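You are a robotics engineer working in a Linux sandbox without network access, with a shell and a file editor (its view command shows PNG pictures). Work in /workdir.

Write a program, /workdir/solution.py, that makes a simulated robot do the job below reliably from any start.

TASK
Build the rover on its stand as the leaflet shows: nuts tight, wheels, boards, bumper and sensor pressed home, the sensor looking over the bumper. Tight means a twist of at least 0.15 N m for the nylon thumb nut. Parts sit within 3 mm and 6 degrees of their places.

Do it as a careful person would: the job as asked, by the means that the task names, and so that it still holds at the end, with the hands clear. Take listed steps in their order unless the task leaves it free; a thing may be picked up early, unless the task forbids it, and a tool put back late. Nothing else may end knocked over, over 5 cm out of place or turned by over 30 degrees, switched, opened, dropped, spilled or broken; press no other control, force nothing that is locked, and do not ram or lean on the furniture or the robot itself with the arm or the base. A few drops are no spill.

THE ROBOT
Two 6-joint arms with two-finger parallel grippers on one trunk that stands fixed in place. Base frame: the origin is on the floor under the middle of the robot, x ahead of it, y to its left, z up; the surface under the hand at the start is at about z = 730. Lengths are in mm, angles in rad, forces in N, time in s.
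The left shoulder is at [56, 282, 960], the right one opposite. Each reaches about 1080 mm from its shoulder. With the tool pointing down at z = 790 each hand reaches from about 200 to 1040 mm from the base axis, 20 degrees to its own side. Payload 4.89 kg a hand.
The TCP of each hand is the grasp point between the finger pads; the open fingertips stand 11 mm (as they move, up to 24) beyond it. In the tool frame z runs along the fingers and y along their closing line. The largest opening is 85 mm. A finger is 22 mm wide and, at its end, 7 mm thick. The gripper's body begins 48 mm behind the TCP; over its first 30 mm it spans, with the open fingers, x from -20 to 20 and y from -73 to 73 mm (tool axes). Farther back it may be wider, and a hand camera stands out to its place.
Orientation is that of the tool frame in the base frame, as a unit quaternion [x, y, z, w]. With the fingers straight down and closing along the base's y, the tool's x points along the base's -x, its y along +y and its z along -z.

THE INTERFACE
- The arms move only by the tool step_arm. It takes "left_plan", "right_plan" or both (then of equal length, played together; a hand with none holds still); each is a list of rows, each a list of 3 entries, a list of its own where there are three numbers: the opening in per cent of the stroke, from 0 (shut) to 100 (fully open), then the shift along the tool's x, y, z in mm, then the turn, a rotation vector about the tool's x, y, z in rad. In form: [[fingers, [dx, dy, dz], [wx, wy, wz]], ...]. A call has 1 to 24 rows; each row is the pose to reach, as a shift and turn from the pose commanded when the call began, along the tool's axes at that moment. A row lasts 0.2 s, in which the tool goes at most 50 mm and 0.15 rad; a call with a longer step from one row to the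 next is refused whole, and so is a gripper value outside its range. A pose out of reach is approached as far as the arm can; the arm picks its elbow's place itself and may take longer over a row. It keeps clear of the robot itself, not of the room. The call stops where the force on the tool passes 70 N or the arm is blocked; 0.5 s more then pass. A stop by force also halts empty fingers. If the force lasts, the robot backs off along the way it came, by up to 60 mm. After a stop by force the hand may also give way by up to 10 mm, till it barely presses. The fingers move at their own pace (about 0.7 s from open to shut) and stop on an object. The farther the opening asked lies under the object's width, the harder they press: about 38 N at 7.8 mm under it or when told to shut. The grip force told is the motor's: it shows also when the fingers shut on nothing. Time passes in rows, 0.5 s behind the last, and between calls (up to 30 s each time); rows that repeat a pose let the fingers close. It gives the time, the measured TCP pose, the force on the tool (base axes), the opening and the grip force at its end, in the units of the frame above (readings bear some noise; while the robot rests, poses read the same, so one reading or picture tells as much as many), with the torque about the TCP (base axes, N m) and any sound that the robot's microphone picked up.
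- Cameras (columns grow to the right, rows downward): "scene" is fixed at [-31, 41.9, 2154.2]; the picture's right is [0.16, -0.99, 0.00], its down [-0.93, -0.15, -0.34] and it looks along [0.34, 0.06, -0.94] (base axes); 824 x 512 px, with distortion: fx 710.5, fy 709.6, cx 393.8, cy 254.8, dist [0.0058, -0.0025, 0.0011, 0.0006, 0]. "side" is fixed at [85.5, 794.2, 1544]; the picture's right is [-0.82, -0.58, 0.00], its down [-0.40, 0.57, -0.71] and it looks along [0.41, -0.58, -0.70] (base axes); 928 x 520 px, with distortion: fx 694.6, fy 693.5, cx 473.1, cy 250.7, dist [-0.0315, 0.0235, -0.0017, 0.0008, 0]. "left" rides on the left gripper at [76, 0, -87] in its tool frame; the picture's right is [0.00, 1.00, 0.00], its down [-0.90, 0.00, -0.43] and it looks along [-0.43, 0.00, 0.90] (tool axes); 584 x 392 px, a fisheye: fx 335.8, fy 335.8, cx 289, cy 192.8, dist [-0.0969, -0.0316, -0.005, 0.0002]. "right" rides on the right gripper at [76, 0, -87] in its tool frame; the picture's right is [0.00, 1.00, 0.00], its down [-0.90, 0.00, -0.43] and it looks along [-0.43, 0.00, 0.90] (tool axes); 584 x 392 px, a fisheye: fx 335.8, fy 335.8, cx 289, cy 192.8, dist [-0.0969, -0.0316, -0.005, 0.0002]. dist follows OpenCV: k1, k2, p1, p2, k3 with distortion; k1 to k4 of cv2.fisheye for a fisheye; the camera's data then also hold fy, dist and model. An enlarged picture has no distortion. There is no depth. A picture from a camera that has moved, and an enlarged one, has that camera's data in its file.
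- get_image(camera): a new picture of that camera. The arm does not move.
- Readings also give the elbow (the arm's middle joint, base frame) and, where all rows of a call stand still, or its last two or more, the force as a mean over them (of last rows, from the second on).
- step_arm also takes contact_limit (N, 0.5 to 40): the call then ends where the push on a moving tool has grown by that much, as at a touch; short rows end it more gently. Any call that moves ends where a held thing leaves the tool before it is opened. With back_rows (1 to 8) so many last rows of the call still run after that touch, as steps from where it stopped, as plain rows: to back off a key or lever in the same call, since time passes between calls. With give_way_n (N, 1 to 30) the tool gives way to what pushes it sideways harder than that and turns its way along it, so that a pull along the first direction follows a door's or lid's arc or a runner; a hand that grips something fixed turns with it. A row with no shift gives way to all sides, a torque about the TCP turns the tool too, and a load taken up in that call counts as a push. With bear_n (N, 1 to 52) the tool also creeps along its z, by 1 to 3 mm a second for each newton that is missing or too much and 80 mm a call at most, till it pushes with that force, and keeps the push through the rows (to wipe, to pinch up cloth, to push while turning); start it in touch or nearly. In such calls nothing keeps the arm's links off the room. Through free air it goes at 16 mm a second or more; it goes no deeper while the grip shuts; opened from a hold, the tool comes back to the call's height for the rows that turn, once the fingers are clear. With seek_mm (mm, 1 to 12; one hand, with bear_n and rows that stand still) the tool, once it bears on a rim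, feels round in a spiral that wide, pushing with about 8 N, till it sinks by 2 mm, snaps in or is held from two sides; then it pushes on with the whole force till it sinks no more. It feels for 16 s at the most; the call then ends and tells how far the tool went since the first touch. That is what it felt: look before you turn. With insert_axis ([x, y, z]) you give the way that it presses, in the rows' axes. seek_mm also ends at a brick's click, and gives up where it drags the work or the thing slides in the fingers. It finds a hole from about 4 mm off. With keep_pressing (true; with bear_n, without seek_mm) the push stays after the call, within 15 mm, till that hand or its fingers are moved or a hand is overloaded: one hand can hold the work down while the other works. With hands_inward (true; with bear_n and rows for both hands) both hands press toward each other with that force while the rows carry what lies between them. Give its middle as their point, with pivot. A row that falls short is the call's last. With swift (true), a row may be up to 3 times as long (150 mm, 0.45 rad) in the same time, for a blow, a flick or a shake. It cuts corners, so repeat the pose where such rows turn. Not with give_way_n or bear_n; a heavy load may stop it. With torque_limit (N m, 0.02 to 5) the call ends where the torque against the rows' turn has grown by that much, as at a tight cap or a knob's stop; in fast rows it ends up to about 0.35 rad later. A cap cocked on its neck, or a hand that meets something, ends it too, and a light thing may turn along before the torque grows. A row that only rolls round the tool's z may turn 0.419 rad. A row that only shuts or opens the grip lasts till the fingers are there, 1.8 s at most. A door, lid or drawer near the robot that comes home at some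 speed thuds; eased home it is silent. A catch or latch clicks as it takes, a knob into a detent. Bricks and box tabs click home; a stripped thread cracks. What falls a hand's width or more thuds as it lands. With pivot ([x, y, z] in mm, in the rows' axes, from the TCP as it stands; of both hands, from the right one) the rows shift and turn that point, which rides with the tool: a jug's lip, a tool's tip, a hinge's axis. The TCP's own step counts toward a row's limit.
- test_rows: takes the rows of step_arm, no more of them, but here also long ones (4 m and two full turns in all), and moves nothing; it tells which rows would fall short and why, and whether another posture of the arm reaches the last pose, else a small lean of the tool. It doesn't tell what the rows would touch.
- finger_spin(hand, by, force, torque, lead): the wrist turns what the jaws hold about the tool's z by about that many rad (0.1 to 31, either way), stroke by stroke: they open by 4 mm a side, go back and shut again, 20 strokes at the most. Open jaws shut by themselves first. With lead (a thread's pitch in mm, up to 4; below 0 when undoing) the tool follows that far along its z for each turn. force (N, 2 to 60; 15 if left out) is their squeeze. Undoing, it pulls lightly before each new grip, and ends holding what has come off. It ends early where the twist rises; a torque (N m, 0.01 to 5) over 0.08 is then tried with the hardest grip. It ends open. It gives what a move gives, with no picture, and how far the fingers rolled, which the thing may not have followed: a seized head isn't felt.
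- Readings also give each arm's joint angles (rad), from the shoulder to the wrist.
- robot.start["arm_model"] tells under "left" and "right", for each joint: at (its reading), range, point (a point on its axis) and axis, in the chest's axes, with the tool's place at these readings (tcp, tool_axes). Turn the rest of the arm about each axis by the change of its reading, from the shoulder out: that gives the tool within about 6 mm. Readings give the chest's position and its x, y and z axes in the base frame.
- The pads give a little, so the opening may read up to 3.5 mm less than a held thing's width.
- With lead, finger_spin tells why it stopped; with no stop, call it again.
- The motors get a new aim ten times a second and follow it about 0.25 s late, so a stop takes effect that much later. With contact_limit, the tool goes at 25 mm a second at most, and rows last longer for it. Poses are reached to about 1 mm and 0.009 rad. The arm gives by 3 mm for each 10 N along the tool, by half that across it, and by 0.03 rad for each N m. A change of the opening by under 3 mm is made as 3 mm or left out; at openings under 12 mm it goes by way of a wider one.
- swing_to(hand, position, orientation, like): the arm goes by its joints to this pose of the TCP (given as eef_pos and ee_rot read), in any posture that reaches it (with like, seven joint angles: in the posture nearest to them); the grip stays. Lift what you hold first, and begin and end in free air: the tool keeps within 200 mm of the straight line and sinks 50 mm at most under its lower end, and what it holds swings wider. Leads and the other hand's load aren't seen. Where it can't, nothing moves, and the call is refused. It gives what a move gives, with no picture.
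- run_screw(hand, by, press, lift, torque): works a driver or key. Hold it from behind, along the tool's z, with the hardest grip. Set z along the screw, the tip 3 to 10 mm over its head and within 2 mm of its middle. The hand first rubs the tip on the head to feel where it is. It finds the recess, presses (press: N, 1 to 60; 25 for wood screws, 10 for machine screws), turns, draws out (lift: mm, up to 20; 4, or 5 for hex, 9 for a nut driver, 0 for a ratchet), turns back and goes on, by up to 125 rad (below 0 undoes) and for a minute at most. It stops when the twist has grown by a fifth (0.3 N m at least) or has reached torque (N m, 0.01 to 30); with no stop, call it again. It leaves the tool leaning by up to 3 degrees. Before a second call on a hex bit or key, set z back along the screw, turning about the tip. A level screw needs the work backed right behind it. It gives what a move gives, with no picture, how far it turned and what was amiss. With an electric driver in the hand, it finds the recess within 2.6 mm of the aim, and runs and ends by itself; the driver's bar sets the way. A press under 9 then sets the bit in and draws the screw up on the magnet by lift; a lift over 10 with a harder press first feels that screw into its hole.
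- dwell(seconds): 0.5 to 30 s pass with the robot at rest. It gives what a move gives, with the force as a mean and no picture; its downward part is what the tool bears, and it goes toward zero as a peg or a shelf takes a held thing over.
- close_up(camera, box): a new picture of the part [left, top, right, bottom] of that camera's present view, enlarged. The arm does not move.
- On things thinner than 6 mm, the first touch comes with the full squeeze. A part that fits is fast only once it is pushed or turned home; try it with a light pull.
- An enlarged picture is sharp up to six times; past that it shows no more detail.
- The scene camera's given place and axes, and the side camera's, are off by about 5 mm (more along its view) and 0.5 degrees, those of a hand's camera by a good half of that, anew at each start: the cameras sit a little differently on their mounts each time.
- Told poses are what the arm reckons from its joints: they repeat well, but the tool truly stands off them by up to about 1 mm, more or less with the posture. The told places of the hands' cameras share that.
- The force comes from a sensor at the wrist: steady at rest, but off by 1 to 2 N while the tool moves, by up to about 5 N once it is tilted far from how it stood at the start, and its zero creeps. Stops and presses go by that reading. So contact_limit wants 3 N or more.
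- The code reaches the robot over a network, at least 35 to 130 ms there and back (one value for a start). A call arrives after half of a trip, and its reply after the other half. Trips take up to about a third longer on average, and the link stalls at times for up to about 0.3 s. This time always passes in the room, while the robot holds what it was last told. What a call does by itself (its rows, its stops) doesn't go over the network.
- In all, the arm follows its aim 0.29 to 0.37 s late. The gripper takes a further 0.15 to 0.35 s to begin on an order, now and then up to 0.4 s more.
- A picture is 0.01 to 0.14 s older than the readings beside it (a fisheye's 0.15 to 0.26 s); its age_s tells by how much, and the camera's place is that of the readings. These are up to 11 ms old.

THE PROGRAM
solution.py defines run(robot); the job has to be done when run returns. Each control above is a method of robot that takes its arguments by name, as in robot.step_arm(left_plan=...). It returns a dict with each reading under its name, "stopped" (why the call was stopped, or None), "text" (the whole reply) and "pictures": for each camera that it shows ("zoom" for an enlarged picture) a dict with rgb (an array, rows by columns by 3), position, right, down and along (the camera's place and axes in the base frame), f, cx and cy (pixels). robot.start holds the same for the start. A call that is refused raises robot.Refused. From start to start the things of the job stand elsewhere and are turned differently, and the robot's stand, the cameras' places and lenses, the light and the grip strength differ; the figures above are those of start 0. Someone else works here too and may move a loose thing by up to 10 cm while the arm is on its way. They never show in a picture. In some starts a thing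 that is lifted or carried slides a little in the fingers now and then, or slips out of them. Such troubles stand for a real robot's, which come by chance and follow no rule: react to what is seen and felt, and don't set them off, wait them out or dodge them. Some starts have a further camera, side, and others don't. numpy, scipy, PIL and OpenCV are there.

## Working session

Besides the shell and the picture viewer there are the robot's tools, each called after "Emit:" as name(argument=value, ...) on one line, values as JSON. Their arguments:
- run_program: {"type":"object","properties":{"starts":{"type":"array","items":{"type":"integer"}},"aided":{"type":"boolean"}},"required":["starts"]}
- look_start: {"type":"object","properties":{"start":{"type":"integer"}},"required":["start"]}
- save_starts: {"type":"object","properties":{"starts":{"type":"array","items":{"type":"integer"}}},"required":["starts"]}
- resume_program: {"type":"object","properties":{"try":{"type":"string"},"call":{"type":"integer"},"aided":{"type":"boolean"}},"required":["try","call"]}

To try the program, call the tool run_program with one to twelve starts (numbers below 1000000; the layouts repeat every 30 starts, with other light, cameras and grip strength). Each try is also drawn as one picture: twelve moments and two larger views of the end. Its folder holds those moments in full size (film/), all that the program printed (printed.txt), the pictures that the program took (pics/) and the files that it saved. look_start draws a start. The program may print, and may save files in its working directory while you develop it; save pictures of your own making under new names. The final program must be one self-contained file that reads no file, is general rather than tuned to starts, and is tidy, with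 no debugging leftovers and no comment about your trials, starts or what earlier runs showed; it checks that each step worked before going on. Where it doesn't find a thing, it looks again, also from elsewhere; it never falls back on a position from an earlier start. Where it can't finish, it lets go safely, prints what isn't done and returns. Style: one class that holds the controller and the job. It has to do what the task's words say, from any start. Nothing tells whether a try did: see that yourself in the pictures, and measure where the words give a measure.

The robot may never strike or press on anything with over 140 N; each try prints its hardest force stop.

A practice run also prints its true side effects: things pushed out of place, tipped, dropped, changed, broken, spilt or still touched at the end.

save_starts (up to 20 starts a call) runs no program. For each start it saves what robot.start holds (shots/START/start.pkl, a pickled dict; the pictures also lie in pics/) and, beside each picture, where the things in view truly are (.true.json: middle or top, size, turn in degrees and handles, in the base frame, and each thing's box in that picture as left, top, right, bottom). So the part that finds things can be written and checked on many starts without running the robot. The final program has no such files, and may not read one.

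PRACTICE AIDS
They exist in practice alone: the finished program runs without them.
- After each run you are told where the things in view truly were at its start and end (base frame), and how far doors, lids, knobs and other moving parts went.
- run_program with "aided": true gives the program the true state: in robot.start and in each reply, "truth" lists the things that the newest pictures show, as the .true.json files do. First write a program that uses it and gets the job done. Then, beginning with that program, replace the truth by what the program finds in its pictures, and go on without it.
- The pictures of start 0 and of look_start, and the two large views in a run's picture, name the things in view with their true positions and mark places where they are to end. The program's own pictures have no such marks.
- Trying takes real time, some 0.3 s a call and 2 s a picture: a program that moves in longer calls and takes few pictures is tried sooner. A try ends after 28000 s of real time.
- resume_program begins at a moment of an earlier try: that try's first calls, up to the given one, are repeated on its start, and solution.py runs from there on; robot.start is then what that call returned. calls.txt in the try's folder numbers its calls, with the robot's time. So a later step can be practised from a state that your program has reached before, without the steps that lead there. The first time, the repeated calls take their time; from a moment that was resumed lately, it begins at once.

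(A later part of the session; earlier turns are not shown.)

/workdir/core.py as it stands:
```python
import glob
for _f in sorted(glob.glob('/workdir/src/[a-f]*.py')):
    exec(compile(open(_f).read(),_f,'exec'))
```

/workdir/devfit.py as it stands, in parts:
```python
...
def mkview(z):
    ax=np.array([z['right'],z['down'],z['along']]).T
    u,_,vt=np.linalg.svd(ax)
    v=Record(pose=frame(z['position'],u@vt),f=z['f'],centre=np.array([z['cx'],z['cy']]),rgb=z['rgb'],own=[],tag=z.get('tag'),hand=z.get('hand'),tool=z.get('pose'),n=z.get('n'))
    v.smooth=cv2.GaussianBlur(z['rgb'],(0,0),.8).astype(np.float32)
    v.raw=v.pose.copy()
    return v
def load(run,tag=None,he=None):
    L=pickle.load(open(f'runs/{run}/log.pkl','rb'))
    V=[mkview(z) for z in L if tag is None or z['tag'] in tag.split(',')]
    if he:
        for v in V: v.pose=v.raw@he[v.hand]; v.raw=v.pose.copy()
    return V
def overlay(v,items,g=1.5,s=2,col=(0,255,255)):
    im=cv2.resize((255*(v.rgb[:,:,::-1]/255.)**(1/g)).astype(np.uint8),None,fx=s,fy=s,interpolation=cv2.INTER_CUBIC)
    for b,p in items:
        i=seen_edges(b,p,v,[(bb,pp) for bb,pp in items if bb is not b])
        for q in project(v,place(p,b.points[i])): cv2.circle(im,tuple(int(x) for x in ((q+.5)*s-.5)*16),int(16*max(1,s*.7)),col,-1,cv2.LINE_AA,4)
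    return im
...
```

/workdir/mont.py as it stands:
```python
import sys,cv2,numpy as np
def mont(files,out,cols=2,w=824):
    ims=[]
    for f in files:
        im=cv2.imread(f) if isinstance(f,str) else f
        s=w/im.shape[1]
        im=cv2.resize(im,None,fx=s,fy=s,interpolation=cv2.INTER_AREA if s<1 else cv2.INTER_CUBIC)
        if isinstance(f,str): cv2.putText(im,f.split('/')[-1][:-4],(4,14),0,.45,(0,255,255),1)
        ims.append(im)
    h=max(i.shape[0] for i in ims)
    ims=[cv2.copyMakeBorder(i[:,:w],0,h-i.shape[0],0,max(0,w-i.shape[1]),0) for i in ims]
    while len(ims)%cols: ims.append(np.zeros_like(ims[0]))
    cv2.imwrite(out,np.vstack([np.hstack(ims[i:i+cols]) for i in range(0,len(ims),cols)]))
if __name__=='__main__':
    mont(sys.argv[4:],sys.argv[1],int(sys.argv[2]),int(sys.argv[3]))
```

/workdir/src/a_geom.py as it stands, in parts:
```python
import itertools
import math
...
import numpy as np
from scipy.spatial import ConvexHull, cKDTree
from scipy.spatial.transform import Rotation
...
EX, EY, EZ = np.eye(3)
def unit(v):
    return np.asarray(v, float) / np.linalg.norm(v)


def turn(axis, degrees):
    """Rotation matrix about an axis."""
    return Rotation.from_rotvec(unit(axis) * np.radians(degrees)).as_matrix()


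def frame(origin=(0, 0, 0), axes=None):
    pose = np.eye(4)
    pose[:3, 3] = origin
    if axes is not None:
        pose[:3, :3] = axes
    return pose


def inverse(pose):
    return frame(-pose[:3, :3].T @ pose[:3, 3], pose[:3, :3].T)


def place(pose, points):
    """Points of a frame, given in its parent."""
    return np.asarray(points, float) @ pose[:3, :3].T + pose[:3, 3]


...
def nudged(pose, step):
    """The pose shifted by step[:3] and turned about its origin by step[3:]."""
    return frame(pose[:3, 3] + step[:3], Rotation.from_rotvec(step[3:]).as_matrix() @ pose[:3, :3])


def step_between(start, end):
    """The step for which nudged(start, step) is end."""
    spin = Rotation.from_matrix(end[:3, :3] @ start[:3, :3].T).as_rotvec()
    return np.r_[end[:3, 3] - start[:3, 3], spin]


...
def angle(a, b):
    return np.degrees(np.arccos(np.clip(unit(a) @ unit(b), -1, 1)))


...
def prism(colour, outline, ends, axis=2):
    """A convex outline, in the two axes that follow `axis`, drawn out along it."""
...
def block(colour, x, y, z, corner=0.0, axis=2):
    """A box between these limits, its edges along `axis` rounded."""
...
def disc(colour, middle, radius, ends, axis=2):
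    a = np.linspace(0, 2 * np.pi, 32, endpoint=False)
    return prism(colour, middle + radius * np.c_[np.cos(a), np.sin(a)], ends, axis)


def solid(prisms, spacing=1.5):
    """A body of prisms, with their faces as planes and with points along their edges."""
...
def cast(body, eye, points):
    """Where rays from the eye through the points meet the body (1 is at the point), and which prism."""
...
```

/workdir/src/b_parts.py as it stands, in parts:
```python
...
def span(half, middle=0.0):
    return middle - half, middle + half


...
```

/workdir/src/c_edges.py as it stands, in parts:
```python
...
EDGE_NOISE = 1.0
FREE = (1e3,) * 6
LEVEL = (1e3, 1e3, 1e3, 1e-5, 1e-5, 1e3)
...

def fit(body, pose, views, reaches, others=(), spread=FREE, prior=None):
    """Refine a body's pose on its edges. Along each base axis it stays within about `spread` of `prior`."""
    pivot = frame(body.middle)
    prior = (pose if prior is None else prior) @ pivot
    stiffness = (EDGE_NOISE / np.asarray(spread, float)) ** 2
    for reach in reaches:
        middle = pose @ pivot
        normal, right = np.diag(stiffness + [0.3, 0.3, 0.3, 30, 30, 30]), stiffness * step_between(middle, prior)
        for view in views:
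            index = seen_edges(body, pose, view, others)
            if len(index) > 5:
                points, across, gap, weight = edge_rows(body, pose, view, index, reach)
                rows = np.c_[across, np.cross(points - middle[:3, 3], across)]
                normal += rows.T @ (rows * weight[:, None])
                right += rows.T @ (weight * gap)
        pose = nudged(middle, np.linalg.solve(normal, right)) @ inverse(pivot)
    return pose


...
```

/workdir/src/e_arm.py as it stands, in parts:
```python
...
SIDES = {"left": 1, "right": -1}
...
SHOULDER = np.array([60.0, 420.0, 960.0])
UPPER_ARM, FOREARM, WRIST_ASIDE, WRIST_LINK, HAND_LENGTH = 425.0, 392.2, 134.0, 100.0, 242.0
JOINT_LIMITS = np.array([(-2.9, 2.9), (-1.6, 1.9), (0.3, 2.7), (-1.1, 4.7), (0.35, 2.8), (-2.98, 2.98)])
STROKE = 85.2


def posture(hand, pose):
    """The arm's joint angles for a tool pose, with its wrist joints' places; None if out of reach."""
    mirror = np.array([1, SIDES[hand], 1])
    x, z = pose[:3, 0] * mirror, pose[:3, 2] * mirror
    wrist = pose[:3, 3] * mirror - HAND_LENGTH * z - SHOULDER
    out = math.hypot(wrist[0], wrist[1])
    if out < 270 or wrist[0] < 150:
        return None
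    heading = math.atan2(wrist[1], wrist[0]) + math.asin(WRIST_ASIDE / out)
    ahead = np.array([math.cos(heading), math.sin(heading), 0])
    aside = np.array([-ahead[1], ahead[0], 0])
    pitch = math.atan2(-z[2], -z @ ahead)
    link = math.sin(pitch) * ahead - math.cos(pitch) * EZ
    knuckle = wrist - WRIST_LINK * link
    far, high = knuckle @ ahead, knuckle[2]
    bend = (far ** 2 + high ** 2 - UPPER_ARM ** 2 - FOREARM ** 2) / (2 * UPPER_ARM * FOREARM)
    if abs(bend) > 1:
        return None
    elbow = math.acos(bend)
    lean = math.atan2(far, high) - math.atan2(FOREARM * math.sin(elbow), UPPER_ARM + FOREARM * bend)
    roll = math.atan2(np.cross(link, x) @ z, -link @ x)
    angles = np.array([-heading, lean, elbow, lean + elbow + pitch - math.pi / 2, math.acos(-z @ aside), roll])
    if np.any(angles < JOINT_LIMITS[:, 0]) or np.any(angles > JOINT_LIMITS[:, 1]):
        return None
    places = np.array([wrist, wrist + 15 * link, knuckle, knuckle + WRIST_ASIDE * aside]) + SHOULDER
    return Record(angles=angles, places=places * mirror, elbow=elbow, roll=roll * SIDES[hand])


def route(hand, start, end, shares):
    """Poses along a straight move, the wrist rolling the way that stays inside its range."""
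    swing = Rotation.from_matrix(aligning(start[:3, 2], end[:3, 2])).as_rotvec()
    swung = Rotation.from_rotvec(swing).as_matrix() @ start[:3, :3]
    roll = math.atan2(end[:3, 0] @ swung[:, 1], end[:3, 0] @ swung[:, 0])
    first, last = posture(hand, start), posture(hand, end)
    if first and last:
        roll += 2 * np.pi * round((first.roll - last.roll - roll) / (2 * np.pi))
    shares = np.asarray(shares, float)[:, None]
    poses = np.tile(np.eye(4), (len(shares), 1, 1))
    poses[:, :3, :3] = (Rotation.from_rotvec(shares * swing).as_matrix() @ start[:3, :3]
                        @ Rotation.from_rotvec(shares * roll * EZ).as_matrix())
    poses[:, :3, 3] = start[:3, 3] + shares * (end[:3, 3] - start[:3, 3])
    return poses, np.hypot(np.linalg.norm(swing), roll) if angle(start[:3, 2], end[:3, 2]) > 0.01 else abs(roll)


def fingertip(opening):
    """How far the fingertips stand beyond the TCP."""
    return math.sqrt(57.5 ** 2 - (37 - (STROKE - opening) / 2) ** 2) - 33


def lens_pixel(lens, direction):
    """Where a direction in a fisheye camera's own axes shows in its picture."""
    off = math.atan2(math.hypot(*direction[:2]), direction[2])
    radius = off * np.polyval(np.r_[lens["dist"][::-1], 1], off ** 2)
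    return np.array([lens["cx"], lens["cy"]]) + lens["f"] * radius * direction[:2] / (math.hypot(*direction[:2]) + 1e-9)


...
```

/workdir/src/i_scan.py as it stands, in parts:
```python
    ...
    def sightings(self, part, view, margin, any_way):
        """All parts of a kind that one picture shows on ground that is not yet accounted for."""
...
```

View /workdir/v/a.png

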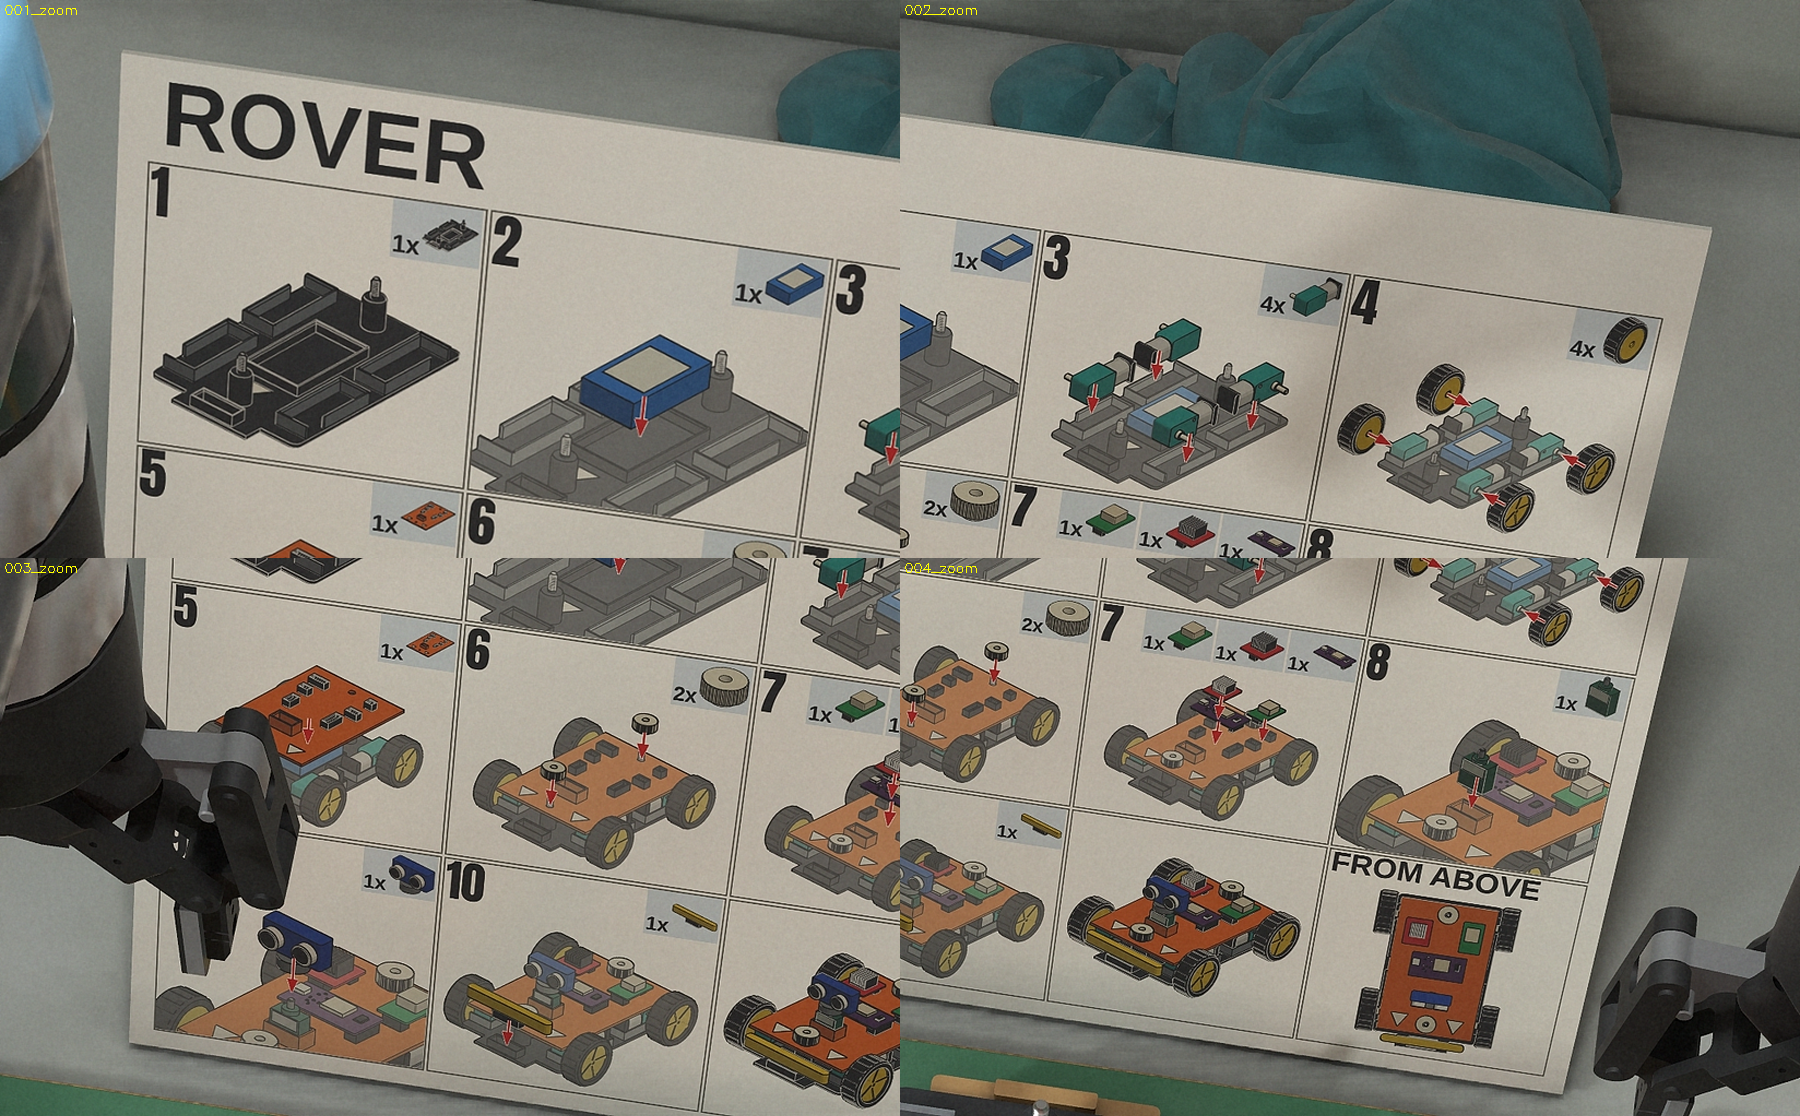

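```bash
cd /workdir; python3 - <<'E'
import re
s=open('src/e_arm.py').read()
a=s.index('def posture'); b=s.index('def route')
s=s[:a]+'''def posture(side, poses):
    """For tool poses: how far the joints stay from their limits (rad), the wrist's roll and its joints' places."""
    mirror = np.array([1, SIDES[side], 1])
    x, z = poses[:, :3, 0] * mirror, poses[:, :3, 2] * mirror
    wrist = poses[:, :3, 3] * mirror - HAND_LENGTH * z - SHOULDER
    out = np.hypot(wrist[:, 0], wrist[:, 1])
    heading = np.arctan2(wrist[:, 1], wrist[:, 0]) + np.arcsin(WRIST_ASIDE / np.maximum(out, 200))
    ahead = np.c_[np.cos(heading), np.sin(heading), 0 * out]
    aside = np.cross(EZ, ahead)
    pitch = np.arctan2(-z[:, 2], -np.sum(z * ahead, 1))
    link = np.sin(pitch)[:, None] * ahead - np.cos(pitch)[:, None] * EZ
    knuckle = wrist - WRIST_LINK * link
    far, high = np.sum(knuckle * ahead, 1), knuckle[:, 2]
    bend = np.clip((far ** 2 + high ** 2 - UPPER_ARM ** 2 - FOREARM ** 2) / (2 * UPPER_ARM * FOREARM), -1, 1)
    elbow = np.arccos(bend)
    lean = np.arctan2(far, high) - np.arctan2(FOREARM * np.sin(elbow), UPPER_ARM + FOREARM * bend)
    roll = np.arctan2(np.sum(np.cross(link, x) * z, 1), -np.sum(link * x, 1))
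    angles = np.c_[-heading, lean, elbow, lean + elbow + pitch - np.pi / 2, np.arccos(-np.sum(z * aside, 1)), roll]
    margin = np.c_[angles - JOINT_LIMITS[:, 0], JOINT_LIMITS[:, 1] - angles, (out - 270) / 200,
                   (wrist[:, 0] - 150) / 200].min(1)
    places = np.stack([wrist, knuckle, knuckle + WRIST_ASIDE * aside], 1) + SHOULDER
    return Record(margin=margin, roll=roll * SIDES[side], places=places * mirror)


'''+s[b:]
s=s.replace('def route(hand,','def route(side,').replace('''    first, last = posture(hand, start), posture(hand, end)
    if first and last:
        roll += 2 * np.pi * round((first.roll - last.roll - roll) / (2 * np.pi))
''','''    first, last = posture(side, np.array([start, end])).roll
    roll += 2 * np.pi * round((first - last - roll) / (2 * np.pi))
''').replace('''    return poses, np.hypot(np.linalg.norm(swing), roll) if angle(start[:3, 2], end[:3, 2]) > 0.01 else abs(roll)''','''    return poses, np.hypot(np.linalg.norm(swing), roll)''')
s=s.replace('''def lens_pixel''','''def finger_prisms(opening, gap=0.0, more=0.0):
    """The two fingers' ends in the tool frame: the room they sweep in opening by `gap` a side, grown by `more`."""
    tip, inner, outer = fingertip(opening) + more, opening / 2 - more, opening / 2 + gap + more
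    prisms = []
    for s in (1, -1):
        back = np.array([(inner + 2, tip - 7), (outer + 11, tip - 7), (outer + 13.5, tip - 12),
                         (outer + 13.5, tip - 40), (inner + 2, tip - 40)])
        prisms += [block("black", span(11 + more), (s * inner, s * (outer + 6.7)), (tip - 39, tip), 5, 1),
                   prism("black", back * (s, 1), span(7 + more), 0)]
    return prisms


def palm_prisms(opening):
    """The rest of the hand in the tool frame: links, body and camera."""
    tip, half = fingertip(opening), opening / 2
    prisms = [block("black", span(31), span(42), (-102, -70), 20), disc("black", (0, 0), 40, (-200, -100)),
              block("black", (-56, -35), span(18), (-122, -83)), block("black", (64, 100), span(20), (-118, -82)),
              block("black", (35, 70), span(10), (-135, -105))]
    for s in (1, -1):
        knuckle = [(half, tip - 36), (half + 14, tip - 36), (half + 32, tip - 46), (half + 32, tip - 57), (half, tip - 52)]
        inner = [(half - 1, tip - 40), (half + 13, tip - 40), (22, -94), (4, -90)]
        outer = [(half + 18, tip - 50), (half + 32, tip - 50), (0.28 * half + 58, -105), (0.28 * half + 40, -105)]
        prisms += [prism("black", np.array(outline) * (s, 1), span(wide), 0)
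                   for outline, wide in ((knuckle, 14), (inner, 20), (outer, 14))]
    return prisms


@functools.cache
def gripper(opening):
    """The hand as a solid that hides things from its camera."""
    return solid(finger_prisms(opening, more=0.8) + palm_prisms(opening), 100)


@functools.cache
def gripper_points(opening):
    """Points on the fingers, closely spaced, and on the rest of the hand."""
    fingers, palm = surface(finger_prisms(opening, LEAST_GAP), 3), surface(palm_prisms(opening + 2 * LEAST_GAP), 11)
    return fingers.astype(np.float32), palm.astype(np.float32)


def lens_pixel''').replace('STROKE = 85.2','STROKE, LEAST_GAP = 85.2, 2.0')
open('src/e_arm.py','w').write(s)
s=open('src/a_geom.py').read()
s=s.replace('import itertools','import functools\nimport itertools').replace('from scipy.spatial import','from scipy.optimize import least_squares\nfrom scipy.spatial import')
s+='''

def surface(prisms, spacing):
    """Points all over the faces of the prisms."""
    def shares(length):
        return np.linspace(0, 1, int(np.ceil(length / spacing)) + 1)[:, None, None]

    points = []
    for _, (low, high) in prisms:
        rim = np.vstack([p + shares(np.linalg.norm(q - p))[:-1, 0] * (q - p) for p, q in zip(low, np.roll(low, -1, 0))])
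        up, inward = high[0] - low[0], low.mean(0) - rim
        cap = rim + shares(np.linalg.norm(inward, axis=1).max()) * inward
        points += [rim + shares(np.linalg.norm(up)) * up, cap, cap + up]
    points = np.vstack([p.reshape(-1, 3) for p in points])
    return points[np.unique(np.round(points / (0.7 * spacing)), axis=0, return_index=True)[1]]
'''
open('src/a_geom.py','w').write(s)
E
cat > /tmp/a.py <<'E'
import sys; sys.path.insert(0,'/workdir')
from devfit import *
print([len(x) for x in gripper_points(40)])
V=load('008_start0','fing')+load('008_start0','leaf')[1:2]
L=[z for z in pickle.load(open('runs/008_start0/log.pkl','rb')) if z['tag']=='fing']
print([(k,v) for k,v in L[0].items() if k!='rgb'])
E
python3 /tmp/a.py; cat runs/008_start0/solution.py
```

```text
[1400, 1308]
[('position', array([373.9, 216.2, 919. ])), ('right', array([ 0.,  1., -0.])), ('down', array([0.9 , 0.  , 0.43])), ('along', array([ 0.43, -0.  , -0.9 ])), ('f', 355.4), ('cx', 289.1), ('cy', 156.1), ('age_s', 0.173), ('tag', 'fing'), ('hand', 'left'), ('pose', array([[ -1.  ,  -0.  ,  -0.01, 449.7 ],
       [  0.  ,   1.  ,  -0.  , 215.5 ],
       [  0.01,  -0.  ,  -1.  , 830.7 ],
       [  0.  ,   0.  ,   0.  ,   1.  ]])), ('last', {'stopped': None, 'text': "time_s: 44.4\nleft_eef_pos: [449.7, 215.5, 830.7]\nleft_ee_rot: [0.0, 1.0, -0.001, -0.003]\nleft_ft_force: [-0.1, -0.3, 0.6]\nleft_mean force: [-0.07, -0.23, 0.83]\nleft_moment: [0.02, -0.05, -0.02]\nleft_opening: 85.2\nleft_grip_force: 0.1\nleft_joint angles: [0.173, 0.175, 0.0, 2.288, 2.459, 1.569, 0.173]\nleft_elbow: [132.0, 399.9, 1379.0]\nright_eef_pos: [449.8, -400.2, 1099.5]\nright_ee_rot: [-0.001, 1.0, 0.002, 0.0]\nright_ft_force: [0.5, 0.1, -0.3]\nright_mean force: [0.33, 0.3, 0.05]\nright_moment: [-0.03, 0.07, 0.0]\nright_opening: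 21.2\nright_grip_force: 0.1\nright_joint angles: [-0.302, -0.297, 0.0, 1.93, 1.632, 1.567, -0.304]\nright_elbow: [-57.0, -376.0, 1366.0]\nleft joints allow a turn about the tool's z of: [3.142, -2.793]\nchest position: [0.1, 0.1, 960.1]\nchest axes: [[1.0, 0.0, 0.0], [0.0, 1.0, 0.0], [0.0, 0.0, 1.0]]", 'time_s': 44.4, 'left_eef_pos': [449.7, 215.5, 830.7], 'left_ee_rot': [0.0, 1.0, -0.001, -0.003], 'left_ft_force': [-0.1, -0.3, 0.6], 'left_moment': [0.02, -0.05, -0.02], 'left_opening': 85.2, 'left_grip_force': 0.1, 'left_joint angles': [0.173, 0.175, 0.0, 2.288, 2.459, 1.569, 0.173], 'left_elbow': [132.0, 399.9, 1379.0], 'right_eef_pos': [449.8, -400.2, 1099.5], 'right_ee_rot': [-0.001, 1.0, 0.002, 0.0], 'right_ft_force': [0.5, 0.1, -0.3], 'right_moment': [-0.03, 0.07, 0.0], 'right_opening': 21.2, 'right_grip_force': 0.1, 'right_joint angles': [-0.302, -0.297, 0.0, 1.93, 1.632, 1.567, -0.304], 'right_elbow': [-57.0, -376.0, 1366.0], 'chest position': [0.1, 0.1, 960.1], 'chest axes': [[1.0, 0.0, 0.0], [0.0, 1.0, 0.0], [0.0, 0.0, 1.0]], 'arm_model': {'left': {'at': [0.02548, 0.11065, 0.0, 1.61007, 1.72089, 1.57062, 0.02583], 'range': [[-2.96706, 2.96706], [-1.65806, 1.95477], [0.0, 0.0], [0.03491, 2.86234], [-1.15192, 4.76475], [-2.96706, 2.96706], [-3.05433, 3.05433]], 'point': [[60.0, 420.0, 0.0], [56.5, 282.0, 0.0], [56.5, 282.0, 0.0], [106.7, 411.8, 422.4], [494.2, 402.0, 363.9], [491.0, 275.0, 363.9], [591.0, 272.5, 263.9]], 'axis': [[0.0, 0.0, -1.0], [0.0254, 0.9997, 0.0], [0.0, 0.0, 0.0], [0.0254, 0.9997, 0.0], [-0.0254, -0.9997, 0.0], [0.9997, -0.0254, 0.0002], [-0.0002, 0.0001, 1.0]], 'slides': [False, False, False, False, False, False, False], 'tcp': [591.0, 272.4, 121.8], 'tool_axes': [[-1.0, -0.0005, -0.0002], [-0.0005, 1.0, -0.0001], [0.0002, -0.0001, -1.0]]},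 'right': {'at': [0.26023, 0.09617, 0.0, 1.57394, 1.66819, 1.57167, 0.25936], 'range': [[-2.96706, 2.96706], [-1.65806, 1.95477], [0.0, 0.0], [0.03491, 2.86234], [-1.15192, 4.76475], [-2.96706, 2.96706], [-3.05433, 3.05433]], 'point': [[60.0, -420.0, 0.0], [24.5, -286.6, 0.0], [24.5, -286.6, 0.0], [97.7, -402.7, 423.0], [474.6, -302.4, 384.1], [441.9, -179.7, 384.1], [538.4, -154.1, 284.0]], 'axis': [[0.0, 0.0, 1.0], [-0.2572, 0.9664, 0.0], [0.0, 0.0, 0.0], [-0.2572, 0.9664, 0.0], [0.2572, -0.9664, 0.0], [-0.9664, -0.2572, 0.0019], [-0.0016, -0.0012, -1.0]], 'slides': [False, False, False, False, False, False, False], 'tcp': [538.2, -154.3, 141.9], 'tool_axes': [[-1.0, -0.0008, 0.0016], [-0.0008, 1.0, -0.0012], [-0.0016, -0.0012, -1.0]]}}, "left joints allow a turn about the tool's z of": [3.142, -2.793], "right joints allow a turn about the tool's z of": [3.316, -2.618], 'left_mean force': [-0.07, -0.23, 0.83], 'right_mean force': [0.33, 0.3, 0.05], 'left hand out of reach, approached as far as the arm can': 'row 1 (row 1: joint 6 at its end (1 is at the shoulder); short by 29.0 mm and 0.087 rad)'})]
import sys; sys.path.insert(0,'/workdir')
from xlib import *
def run(robot):
    x=X(robot)
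    def own(h,tag):
        r=robot.close_up(camera=h,box=[110,150,470,392]); x.log.append(dict(r['pictures']['zoom'],tag=tag,hand=h,pose=x.pose(h),last={k:v for k,v in x.last.items() if k!='pictures'}))
    # gripper seen by the other hand
    p=np.array([600,-60,1000.])
    x.go('left',T(axes((0,-.9,-.43),(0,0,1)),[600,200,1000]))
    x.go('right',T(rz(90)@DOWN,p))
    for g in (100,65,25):
        x.grip('right',g); x.zoom('left',p+[0,0,40],200,'front'); x.log[-1]['other']=x.pose('right')
    x.zoom('left',p+[0,0,100],600,'front'); x.log[-1]['other']=x.pose('right')
    x.go('right',T(DOWN,p))
    x.zoom('left',p+[0,0,40],230,'front'); x.log[-1]['other']=x.pose('right')
    x.zoom('left',p+[0,0,100],600,'front'); x.log[-1]['other']=x.pose('right')
    x.go('right',T(DOWN,[450,-400,1100]))
    # calibration set
    for h,s in (('left',1),('right',-1)):
        for c,yaw,tilt in [((540,90,900),0,0),((450,190,900),0,0),((450,-10,900),0,0),((500,90,1100),0,0),((600,20,950),90,0),((560,160,950),-90,0),((570,90,980),160*s,0),((620,90,950),0,25),((580,90,950),90,-20)]:
            x.go(h,T(rz(yaw)@ry(tilt)@DOWN,c),g=100); x.zoom(h,(585,85,780),230,'cal')
        x.go(h,T(DOWN,[450,130*s+85,830]))
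        for g in (100,70,45,20):
            x.grip(h,g,2); own(h,'fing')
        x.go(h,T(DOWN,[450,400*s,1100]),g=100)
    # accuracy: repeated relative steps
    h='left'
    x.go(h,T(DOWN,[450,250,850])); x.rep(h,'arr')
    x.up(robot.dwell(seconds=1)); x.rep(h,'dwell')
    for d in ([.5,0,0],[.5,0,0],[0,.3,0],[0,.3,0],[0,0,.5],[-1,-.6,-.5],[20,0,0],[-20,0,0],[0,0,40],[0,0,-40]):
        x.up(robot.step_arm(left_plan=[[100,d,[0,0,0]]])); x.rep(h,str(d))
    for g in (100,65,25,0):
        x.go(h,T(DOWN,[450,250,775]),g=g,hold=3)
        x.go(h,T(DOWN,[450,250,745]),step=2,contact_limit=4); 
        x.up(robot.dwell(seconds=.5)); x.rep(h,'touch %d'%g); print(x.pose(h)[2,3]-tip(x.last['left_opening']))
    x.go(h,T(DOWN,[550,300,1000]),g=100)
    for c in ((800,100,800),(800,300,800),(900,-100,900)):
        x.zoom(h,c,500,'leaf')
    x.save()
```

```bash
cd /workdir; cat > /tmp/a.py <<'E'
import sys; sys.path.insert(0,'/workdir')
from devfit import *
L=[z for z in pickle.load(open('runs/008_start0/log.pkl','rb')) if z['tag']=='fing']
ims=[]
for z in L:
    v=mkview(z); w=z['last'][z['hand']+'_opening']
    b=solid(finger_prisms(w)+palm_prisms(w),2)
    ims.append(overlay(v,[(b,z['pose'])],1.8,s=1))
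mont(ims,'v/a.png',4,480)
print(repr(L[0]['along'].tolist()))
E
python3 /tmp/a.py
```

```text
[0.4262, -0.0015, -0.9046]
```

View /workdir/v/a.png

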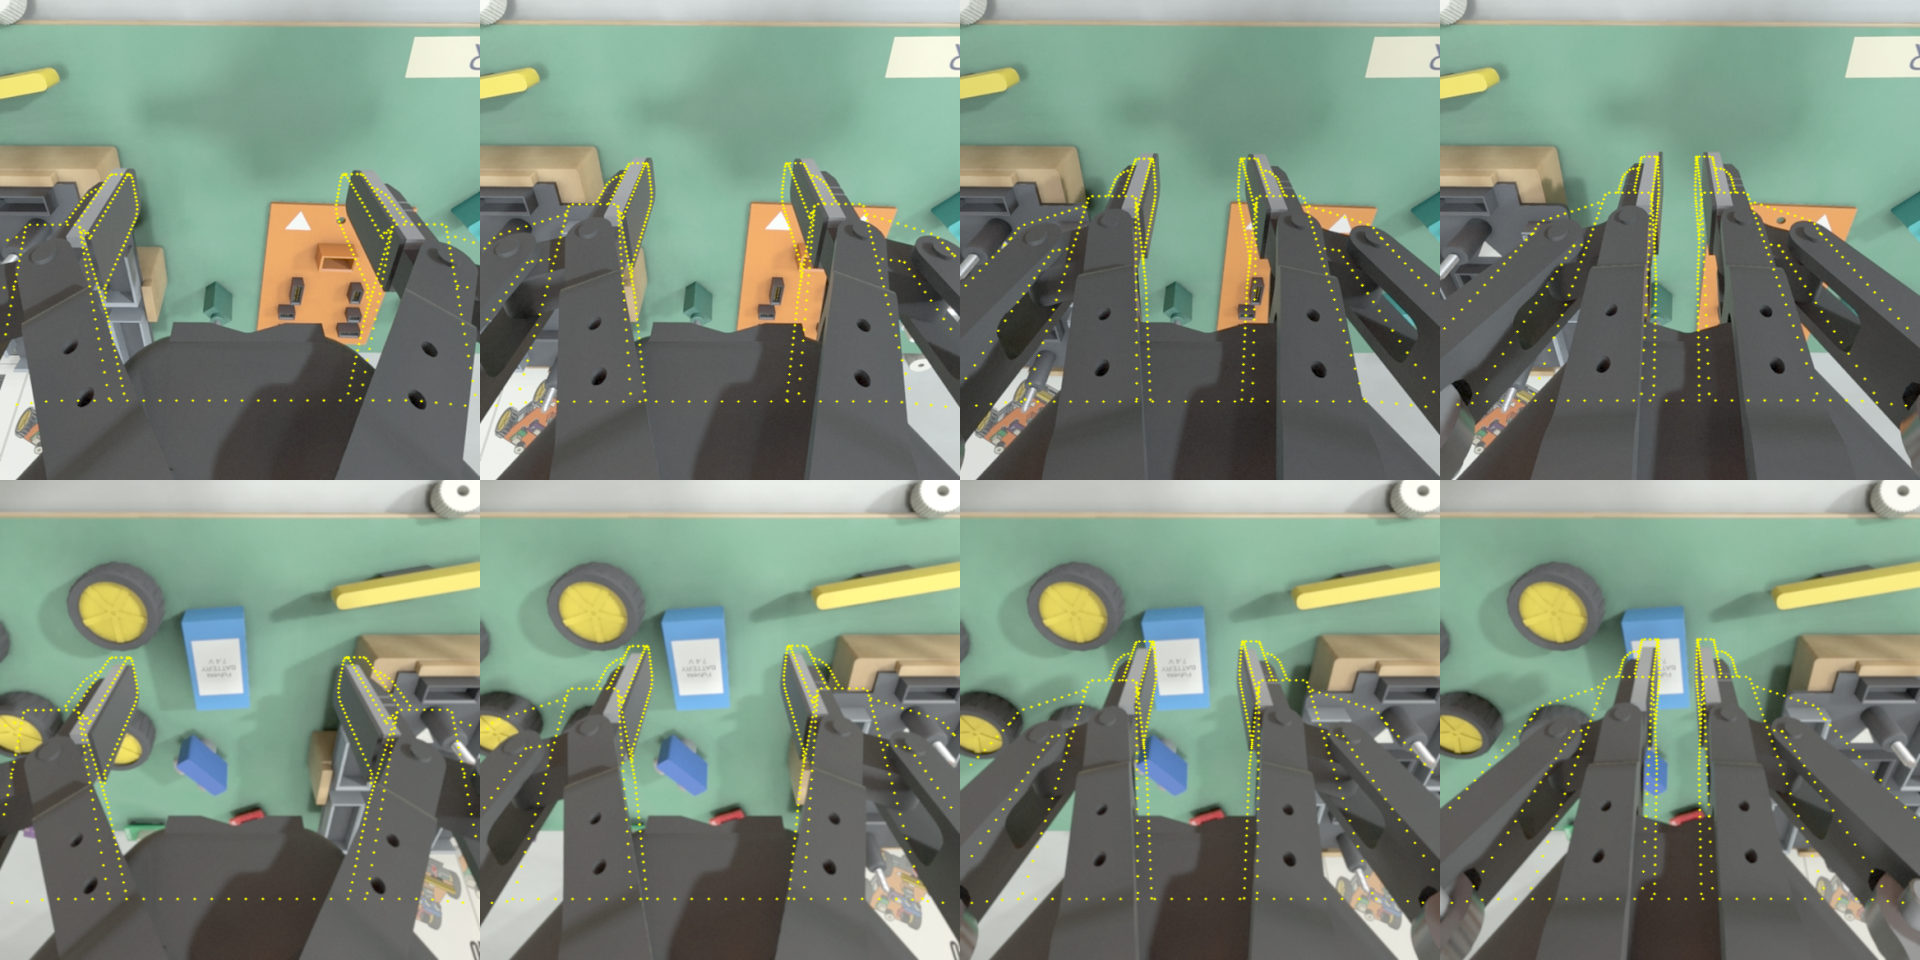

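```bash
cd /workdir; python3 - <<'E'
s=open('src/e_arm.py').read()
s=s.replace('block("black", span(31), span(42), (-102, -70), 20)','block("black", span(33), span(42), (-102, -58), 20)')
s=s.replace('knuckle = [(half, tip - 36), (half + 14, tip - 36), (half + 32, tip - 46), (half + 32, tip - 57), (half, tip - 52)]','knuckle = [(half, tip - 38), (half + 14, tip - 38), (half + 32, tip - 48), (half + 32, tip - 57), (half, tip - 52)]')
open('src/e_arm.py','w').write(s)
s=open('src/c_edges.py').read()
s=s.replace('''def fit(body, pose, views, reaches, others=(), spread=FREE, prior=None):
    """Refine a body's pose on its edges. Along each base axis it stays within about `spread` of `prior`."""''','''def fit(body, pose, views, reaches, others=(), spread=FREE, prior=None, axes=np.eye(3)):
    """Refine a body's pose on its edges. Along and about each of the axes it stays within about `spread` of `prior`."""''')
s=s.replace('''    stiffness = (EDGE_NOISE / np.asarray(spread, float)) ** 2
''','''    basis = np.kron(np.eye(2), axes)
    stiffness = basis @ np.diag((EDGE_NOISE / np.asarray(spread, float)) ** 2) @ basis.T
''')
s=s.replace('''        normal, right = np.diag(stiffness + [0.3, 0.3, 0.3, 30, 30, 30]), stiffness * step_between(middle, prior)''','''        normal, right = stiffness + np.diag([0.3, 0.3, 0.3, 30, 30, 30]), stiffness @ step_between(middle, prior)''')
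s+='''

def hand_eye(tools, sightings):
    """The camera's error in the tool frame, and the one level pose, that best explain these sightings of a body."""
    def unpack(x):
        return nudged(np.eye(4), x[:6]), frame(x[6:9], turn(EZ, x[9]) @ HALF_TURN)

    def misfit(x):
        eye, pose = unpack(x)
        steps = [step_between(pose, tool @ eye @ inverse(tool) @ seen) for tool, seen in zip(tools, sightings)]
        return np.r_[(steps / np.repeat([0.3, 0.002], 3)).ravel(), x[:6] / np.repeat([4, 0.01], 3)]

    first = sightings[0] @ frame(axes=HALF_TURN)
    start = np.r_[np.zeros(6), first[:3, 3], np.degrees(np.arctan2(first[1, 0], first[0, 0]))]
    return unpack(least_squares(misfit, start, loss="soft_l1", x_scale="jac").x)
'''
s=s.replace(' @ HALF_TURN','').replace("    first = sightings[0] @ frame(axes=HALF_TURN)\n","    first = sightings[0]\n")
open('src/c_edges.py','w').write(s)
E
cat > src/f_grasp.py <<'E'
# ---------------------------------------------------------------- grasps and room for the hand

MAP_CORNER, MAP_SIZE = np.array([200, -800]), np.array([950, 1600])
STEEPEST = 62.0


def insecurity(held, aside, tip, mass):
    """How poor a hold is, from the points of the face that the pads cover (mm, across and along the fingers)."""
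    middle = held.mean(0)
    spread = np.sqrt(held.var(0).sum())
    bite = tip - held[:, 1].min()
    return (0.5 * np.log(250 / min(len(held), 250)) + 0.5 * np.log(8 / min(spread, 8)) + np.log(7 / min(bite, 7))
            + np.linalg.norm((middle - mass) * [1, 0.3]) / 20 + abs(middle[0] - aside) / 15)


def grasps(part):
    """All fair ways to hold a kind of part: tool poses in its frame, widths, and how insecure each is."""
    if part.grasps is None:
        skin, found = surface(part.body.prisms, 2), []
        for (axis, *limits), degrees in itertools.product(part.holds, range(0, 360, 15)):
            low, high = np.array(limits).T
            middle, width, y = (low + high) / 2, high[axis] - low[axis], np.eye(3)[axis]
            z = turn(y, degrees) @ np.roll(y, 1)
            axes = np.column_stack([np.cross(y, z), y, z])
            grid = [[0] if i == axis else np.linspace(-half, half, int(2 * half) + 1)
                    for i, half in enumerate(high - middle)]
            face, mass = np.array(list(itertools.product(*grid))) @ axes[:, ::2], (part.body.middle - middle) @ axes[:, ::2]
            body = (skin - middle) @ axes
            for aside in range(-20, 21, 5):
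                off = np.abs(body[:, 0] - aside)
                under = face[np.abs(face[:, 0] - aside) < 10]
                if len(under) < 20:
                    continue
                deepest = min(body[(off < 12.5) & (np.abs(body[:, 1]) > width / 2 + 1), 2].min(initial=np.inf) - 1,
                              body[off < 22, 2].min() + 36, under[:, 1].max() + 8)
                for tip in np.arange(under[:, 1].min() + 2.5, deepest, 1.5):
                    held = under[under[:, 1] < tip - 0.4]
                    if len(held) > 15:
                        tool = frame(middle + axes @ [aside, 0, tip - fingertip(width)], axes)
                        found += [(tool @ flip, width, insecurity(held, aside, tip, mass))
                                  for flip in (np.eye(4), frame(axes=turn(EZ, 180)))]
        tools, widths, costs = map(np.array, zip(*found))
        fair = costs < costs.min() + 1.5
        part.grasps = Record(tools=tools[fair], widths=widths[fair], costs=costs[fair] - costs.min())
    return part.grasps


def raise_map(heights, body, pose):
    """Enter a body's top into a map of heights, one cell a millimetre."""
    corners = place(pose, body.hull)
    low = np.clip(np.floor(corners[:, :2].min(0)).astype(int) - MAP_CORNER, 0, MAP_SIZE - 1)
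    high = np.clip(np.ceil(corners[:, :2].max(0)).astype(int) - MAP_CORNER, 0, MAP_SIZE - 1) + 1
    cells = np.stack(np.meshgrid(*map(np.arange, low, high), [0], indexing="ij"), -1).reshape(-1, 3)
    eye, back = np.r_[corners[:, :2].mean(0), 5e4], inverse(pose)
    points = cells + np.r_[MAP_CORNER, corners[:, 2].mean()]
    reach = cast(body, place(back, eye), place(back, points))[0]
    top = eye[2] + (points[:, 2] - eye[2]) * reach
    patch = heights[low[0]:high[0], low[1]:high[1]]
    patch[:] = np.maximum(patch, top.reshape(patch.shape))


def widened(heights, by):
    shape = cv2.MORPH_ELLIPSE if 1 < by < 10 else cv2.MORPH_RECT
    return cv2.dilate(heights, cv2.getStructuringElement(shape, (2 * by + 1, 2 * by + 1)))


def headroom(heights, points):
    """For each set of points, the least height of any of them over the map."""
    cells = np.clip((points[..., :2] - (MAP_CORNER - 0.5).astype(np.float32)).astype(np.int32), 0, MAP_SIZE - 1)
    return (points[..., 2] - heights[cells[..., 0], cells[..., 1]]).min(-1)


def cloud_headroom(heights, tools, cloud):
    """The headroom of points of the tool frame, at each tool pose."""
    chunks = np.array_split(tools.astype(np.float32), len(tools) // 100 + 1)
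    return np.concatenate([headroom(heights, cloud @ c[:, :3, :3].transpose(0, 2, 1) + c[:, None, :3, 3])
                           for c in chunks])


def strain(side, relief, tools, widths):
    """How awkward each tool pose is (infinite if it can't be taken), and the room beside the fingers there."""
    reach = posture(side, tools)
    costs = np.where((reach.margin > 0) & (tools[:, 2, 2] < -np.cos(np.radians(STEEPEST))),
                     2.5 * np.maximum(0, 0.4 - reach.margin), np.inf)
    costs[headroom(relief[60], reach.places) < 65] = np.inf
    rooms = np.zeros(len(tools))
    for width in np.unique(widths):
        fingers, palm = gripper_points(round(width))
        left = np.flatnonzero(np.isfinite(costs) & (widths == width))
        left = left[cloud_headroom(relief[1], tools[left], fingers[fingers[:, 2] > fingertip(width) - 1]) > 1]
        left = left[cloud_headroom(relief[8], tools[left], palm) > 6]
        for room, above in ((1, 1.0), (2, 1.5), (4, 2.0)):
            left = left[cloud_headroom(relief[room], tools[left], fingers) > above]
            rooms[left] = room
    return costs + np.array([np.inf, 1.0, 0.35, 0, 0])[rooms.astype(int)], rooms


def way_up(tool):
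    """The direction nearest to the vertical in which open fingers slide past what is between them."""
    return unit(EZ - tool[2, 1] * tool[:3, 1])
E
cat > /tmp/a.py <<'E'
import sys,time; sys.path.insert(0,'/workdir')
from devfit import *
for p in LOOSE:
    t=time.time(); g=grasps(p); i=g.costs.argmin(); print(p.name,len(g.costs),round(time.time()-t,1),dict(zip(*np.unique(g.widths,return_counts=True))),g.tools[i][:3,2],g.tools[i][:3,3])
V=load('008_start0','cal')
C=frame((588.5,85,773.5),turn(EZ,180))
for h in SIDES:
    W=[v for v in V if v.hand==h]
    S=[fit(CHASSIS.body,fit(CHASSIS.body,C,[v],(5,3,2),spread=LEVEL),[v],(2,1,1,.7,.5,.5)) for v in W]
    for sub in (range(9),[0,3,4,5,7],[1,4,5,7,8],[0,4,6,7,8],[2,3,5,7,8],[0,4,5,7]):
        e,p=hand_eye([W[i].tool for i in sub],[S[i] for i in sub]); 
        print(h,list(sub),step_between(np.eye(4),e)*[1,1,1,57.3,57.3,57.3],step_between(C,p)*[1,1,1,57.3,57.3,57.3])
        if len(sub)==9:
            for v,s in zip(W,S): print('    ',step_between(p,v.tool@e@inverse(v.tool)@s)*[1,1,1,57.3,57.3,57.3])
E
python3 /tmp/a.py
```

```text
deck 218 0.2 {np.float64(17.400000000000002): np.int64(200), np.float64(60.4): np.int64(18)} [ 0. -0. -1.] [40.    0.   25.92]
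battery 10468 1.2 {np.float64(38.0): np.int64(5172), np.float64(72.0): np.int64(5296)} [0.26 0.   0.97] [-2.53  0.    1.22]
wheel 1832 0.2 {np.float64(54.8): np.int64(1832)} [0. 0. 1.] [ 0.    0.   -1.91]
bumper 4112 0.6 {np.float64(10.2): np.int64(3516), np.float64(12.0): np.int64(596)} [ 0.   -0.5   0.87] [0.   5.35 6.04]
motor 8226 1.0 {np.float64(19.0): np.int64(1360), np.float64(22.0): np.int64(3342), np.float64(64.0): np.int64(3524)} [0. 0. 1.] [ 0.   -0.    2.42]
controller 5140 0.4 {np.float64(32.0): np.int64(2780), np.float64(62.0): np.int64(2360)} [-0.87  0.   -0.5 ] [15.57  0.   12.27]
motor driver 4580 0.3 {np.float64(30.0): np.int64(2360), np.float64(34.0): np.int64(2220)} [0.87 0.   0.5 ] [-7.92  0.    4.48]
sensor 5742 0.6 {np.float64(20.5): np.int64(3082), np.float64(46.0): np.int64(2660)} [ 0.   -0.5   0.87] [0.25 5.25 9.9 ]
receiver 3514 0.3 {np.float64(24.0): np.int64(2206), np.float64(40.0): np.int64(1308)} [0.87 0.   0.5 ] [-6.63  0.    5.22]
servo 8330 0.9 {np.float64(12.0): np.int64(5078), np.float64(23.0): np.int64(3252)} [ 0.  0. -1.] [-0.   0.  29.5]
nut 2020 0.2 {np.float64(22.4): np.int64(2020)} [0. 0. 1.] [ 0.    0.   -8.73]
left [0, 1, 2, 3, 4, 5, 6, 7, 8] [-3.65 -1.81  1.67  0.23  0.05 -0.5 ] [0.38 1.32 0.5  0.   0.   0.12]
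     [ 0.03 -0.56  0.25  0.02 -0.07 -0.09]
     [-0.3   0.59 -0.26 -0.01  0.05 -0.05]
     [ 0.48 -1.6  -0.43 -0.18 -0.03 -0.02]
     [-0.18  0.61  0.21  0.07  0.16  0.01]
     [ 0.05 -0.68  0.   -0.03 -0.1   0.11]
     [-0.03  0.06  0.12 -0.    0.02  0.2 ]
     [-0.27 -0.06  0.41  0.03  0.05  0.  ]
     [ 0.02  0.29 -0.19 -0.03 -0.17 -0.28]
     [ 0.36  0.1  -0.14  0.08 -0.08  0.06]
left [0, 3, 4, 5, 7] [-3.78 -1.59  1.96  0.25  0.05 -0.16] [ 0.42  1.21  0.3   0.    0.   -0.21]
left [1, 4, 5, 7, 8] [-3.93 -1.84  1.85  0.21  0.06 -0.35] [0.39 1.48 0.22 0.   0.   0.02]
left [0, 4, 6, 7, 8] [-3.71 -1.71  1.26  0.21  0.12 -0.32] [ 0.35  0.96  0.92  0.    0.   -0.06]
left [2, 3, 5, 7, 8] [-3.61 -1.8   1.59  0.24  0.04 -0.54] [0.51 1.45 0.5  0.   0.   0.18]
left [0, 4, 5, 7] [-3.77 -1.63  1.72  0.2   0.09 -0.24] [ 0.37  0.99  0.48  0.    0.   -0.13]
right [0, 1, 2, 3, 4, 5, 6, 7, 8] [ 4.58  0.05 -0.64 -0.06 -0.03 -0.56] [-0.43  0.05 -2.05  0.    0.    0.47]
     [ 0.16 -1.11  0.14 -0.11  0.16 -0.04]
     [-0.96  0.27 -0.87  0.16  0.11 -0.41]
     [ 0.06  0.49 -0.65  0.86 -0.02  0.93]
     [ 0.29 -0.03 -0.04 -0.01  0.14 -0.02]
     [-0.22  0.83 -0.13  0.3  -0.13  0.1 ]
     [-1.05  0.34  1.01 -1.47  0.23  0.13]
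     [ 1.49 -0.58  0.6  -0.34  0.38 -0.2 ]
     [-0.17 -0.31 -0.34 -0.01  0.21  0.16]
     [ 0.27 -0.2   0.52  1.31  0.22 -0.19]
right [0, 3, 4, 5, 7] [ 5.13  0.86 -0.97 -0.17 -0.02 -0.06] [-0.97  0.46 -1.68  0.    0.    0.04]
right [1, 4, 5, 7, 8] [ 4.23  0.6   0.75 -0.08  0.09 -0.47] [-1.15  0.47 -3.56  0.    0.    0.42]
right [0, 4, 6, 7, 8] [ 4.13 -0.26 -1.67 -0.11  0.12 -0.49] [-0.14 -0.48 -0.98  0.    0.    0.36]
right [2, 3, 5, 7, 8] [ 4.79  0.57 -0.   -0.07 -0.03 -0.54] [-0.73  0.49 -2.64  0.    0.    0.55]
right [0, 4, 5, 7] [ 4.88  0.72 -0.87 -0.22  0.05 -0.08] [-1.01  0.42 -1.82  0.    0.    0.08]
```

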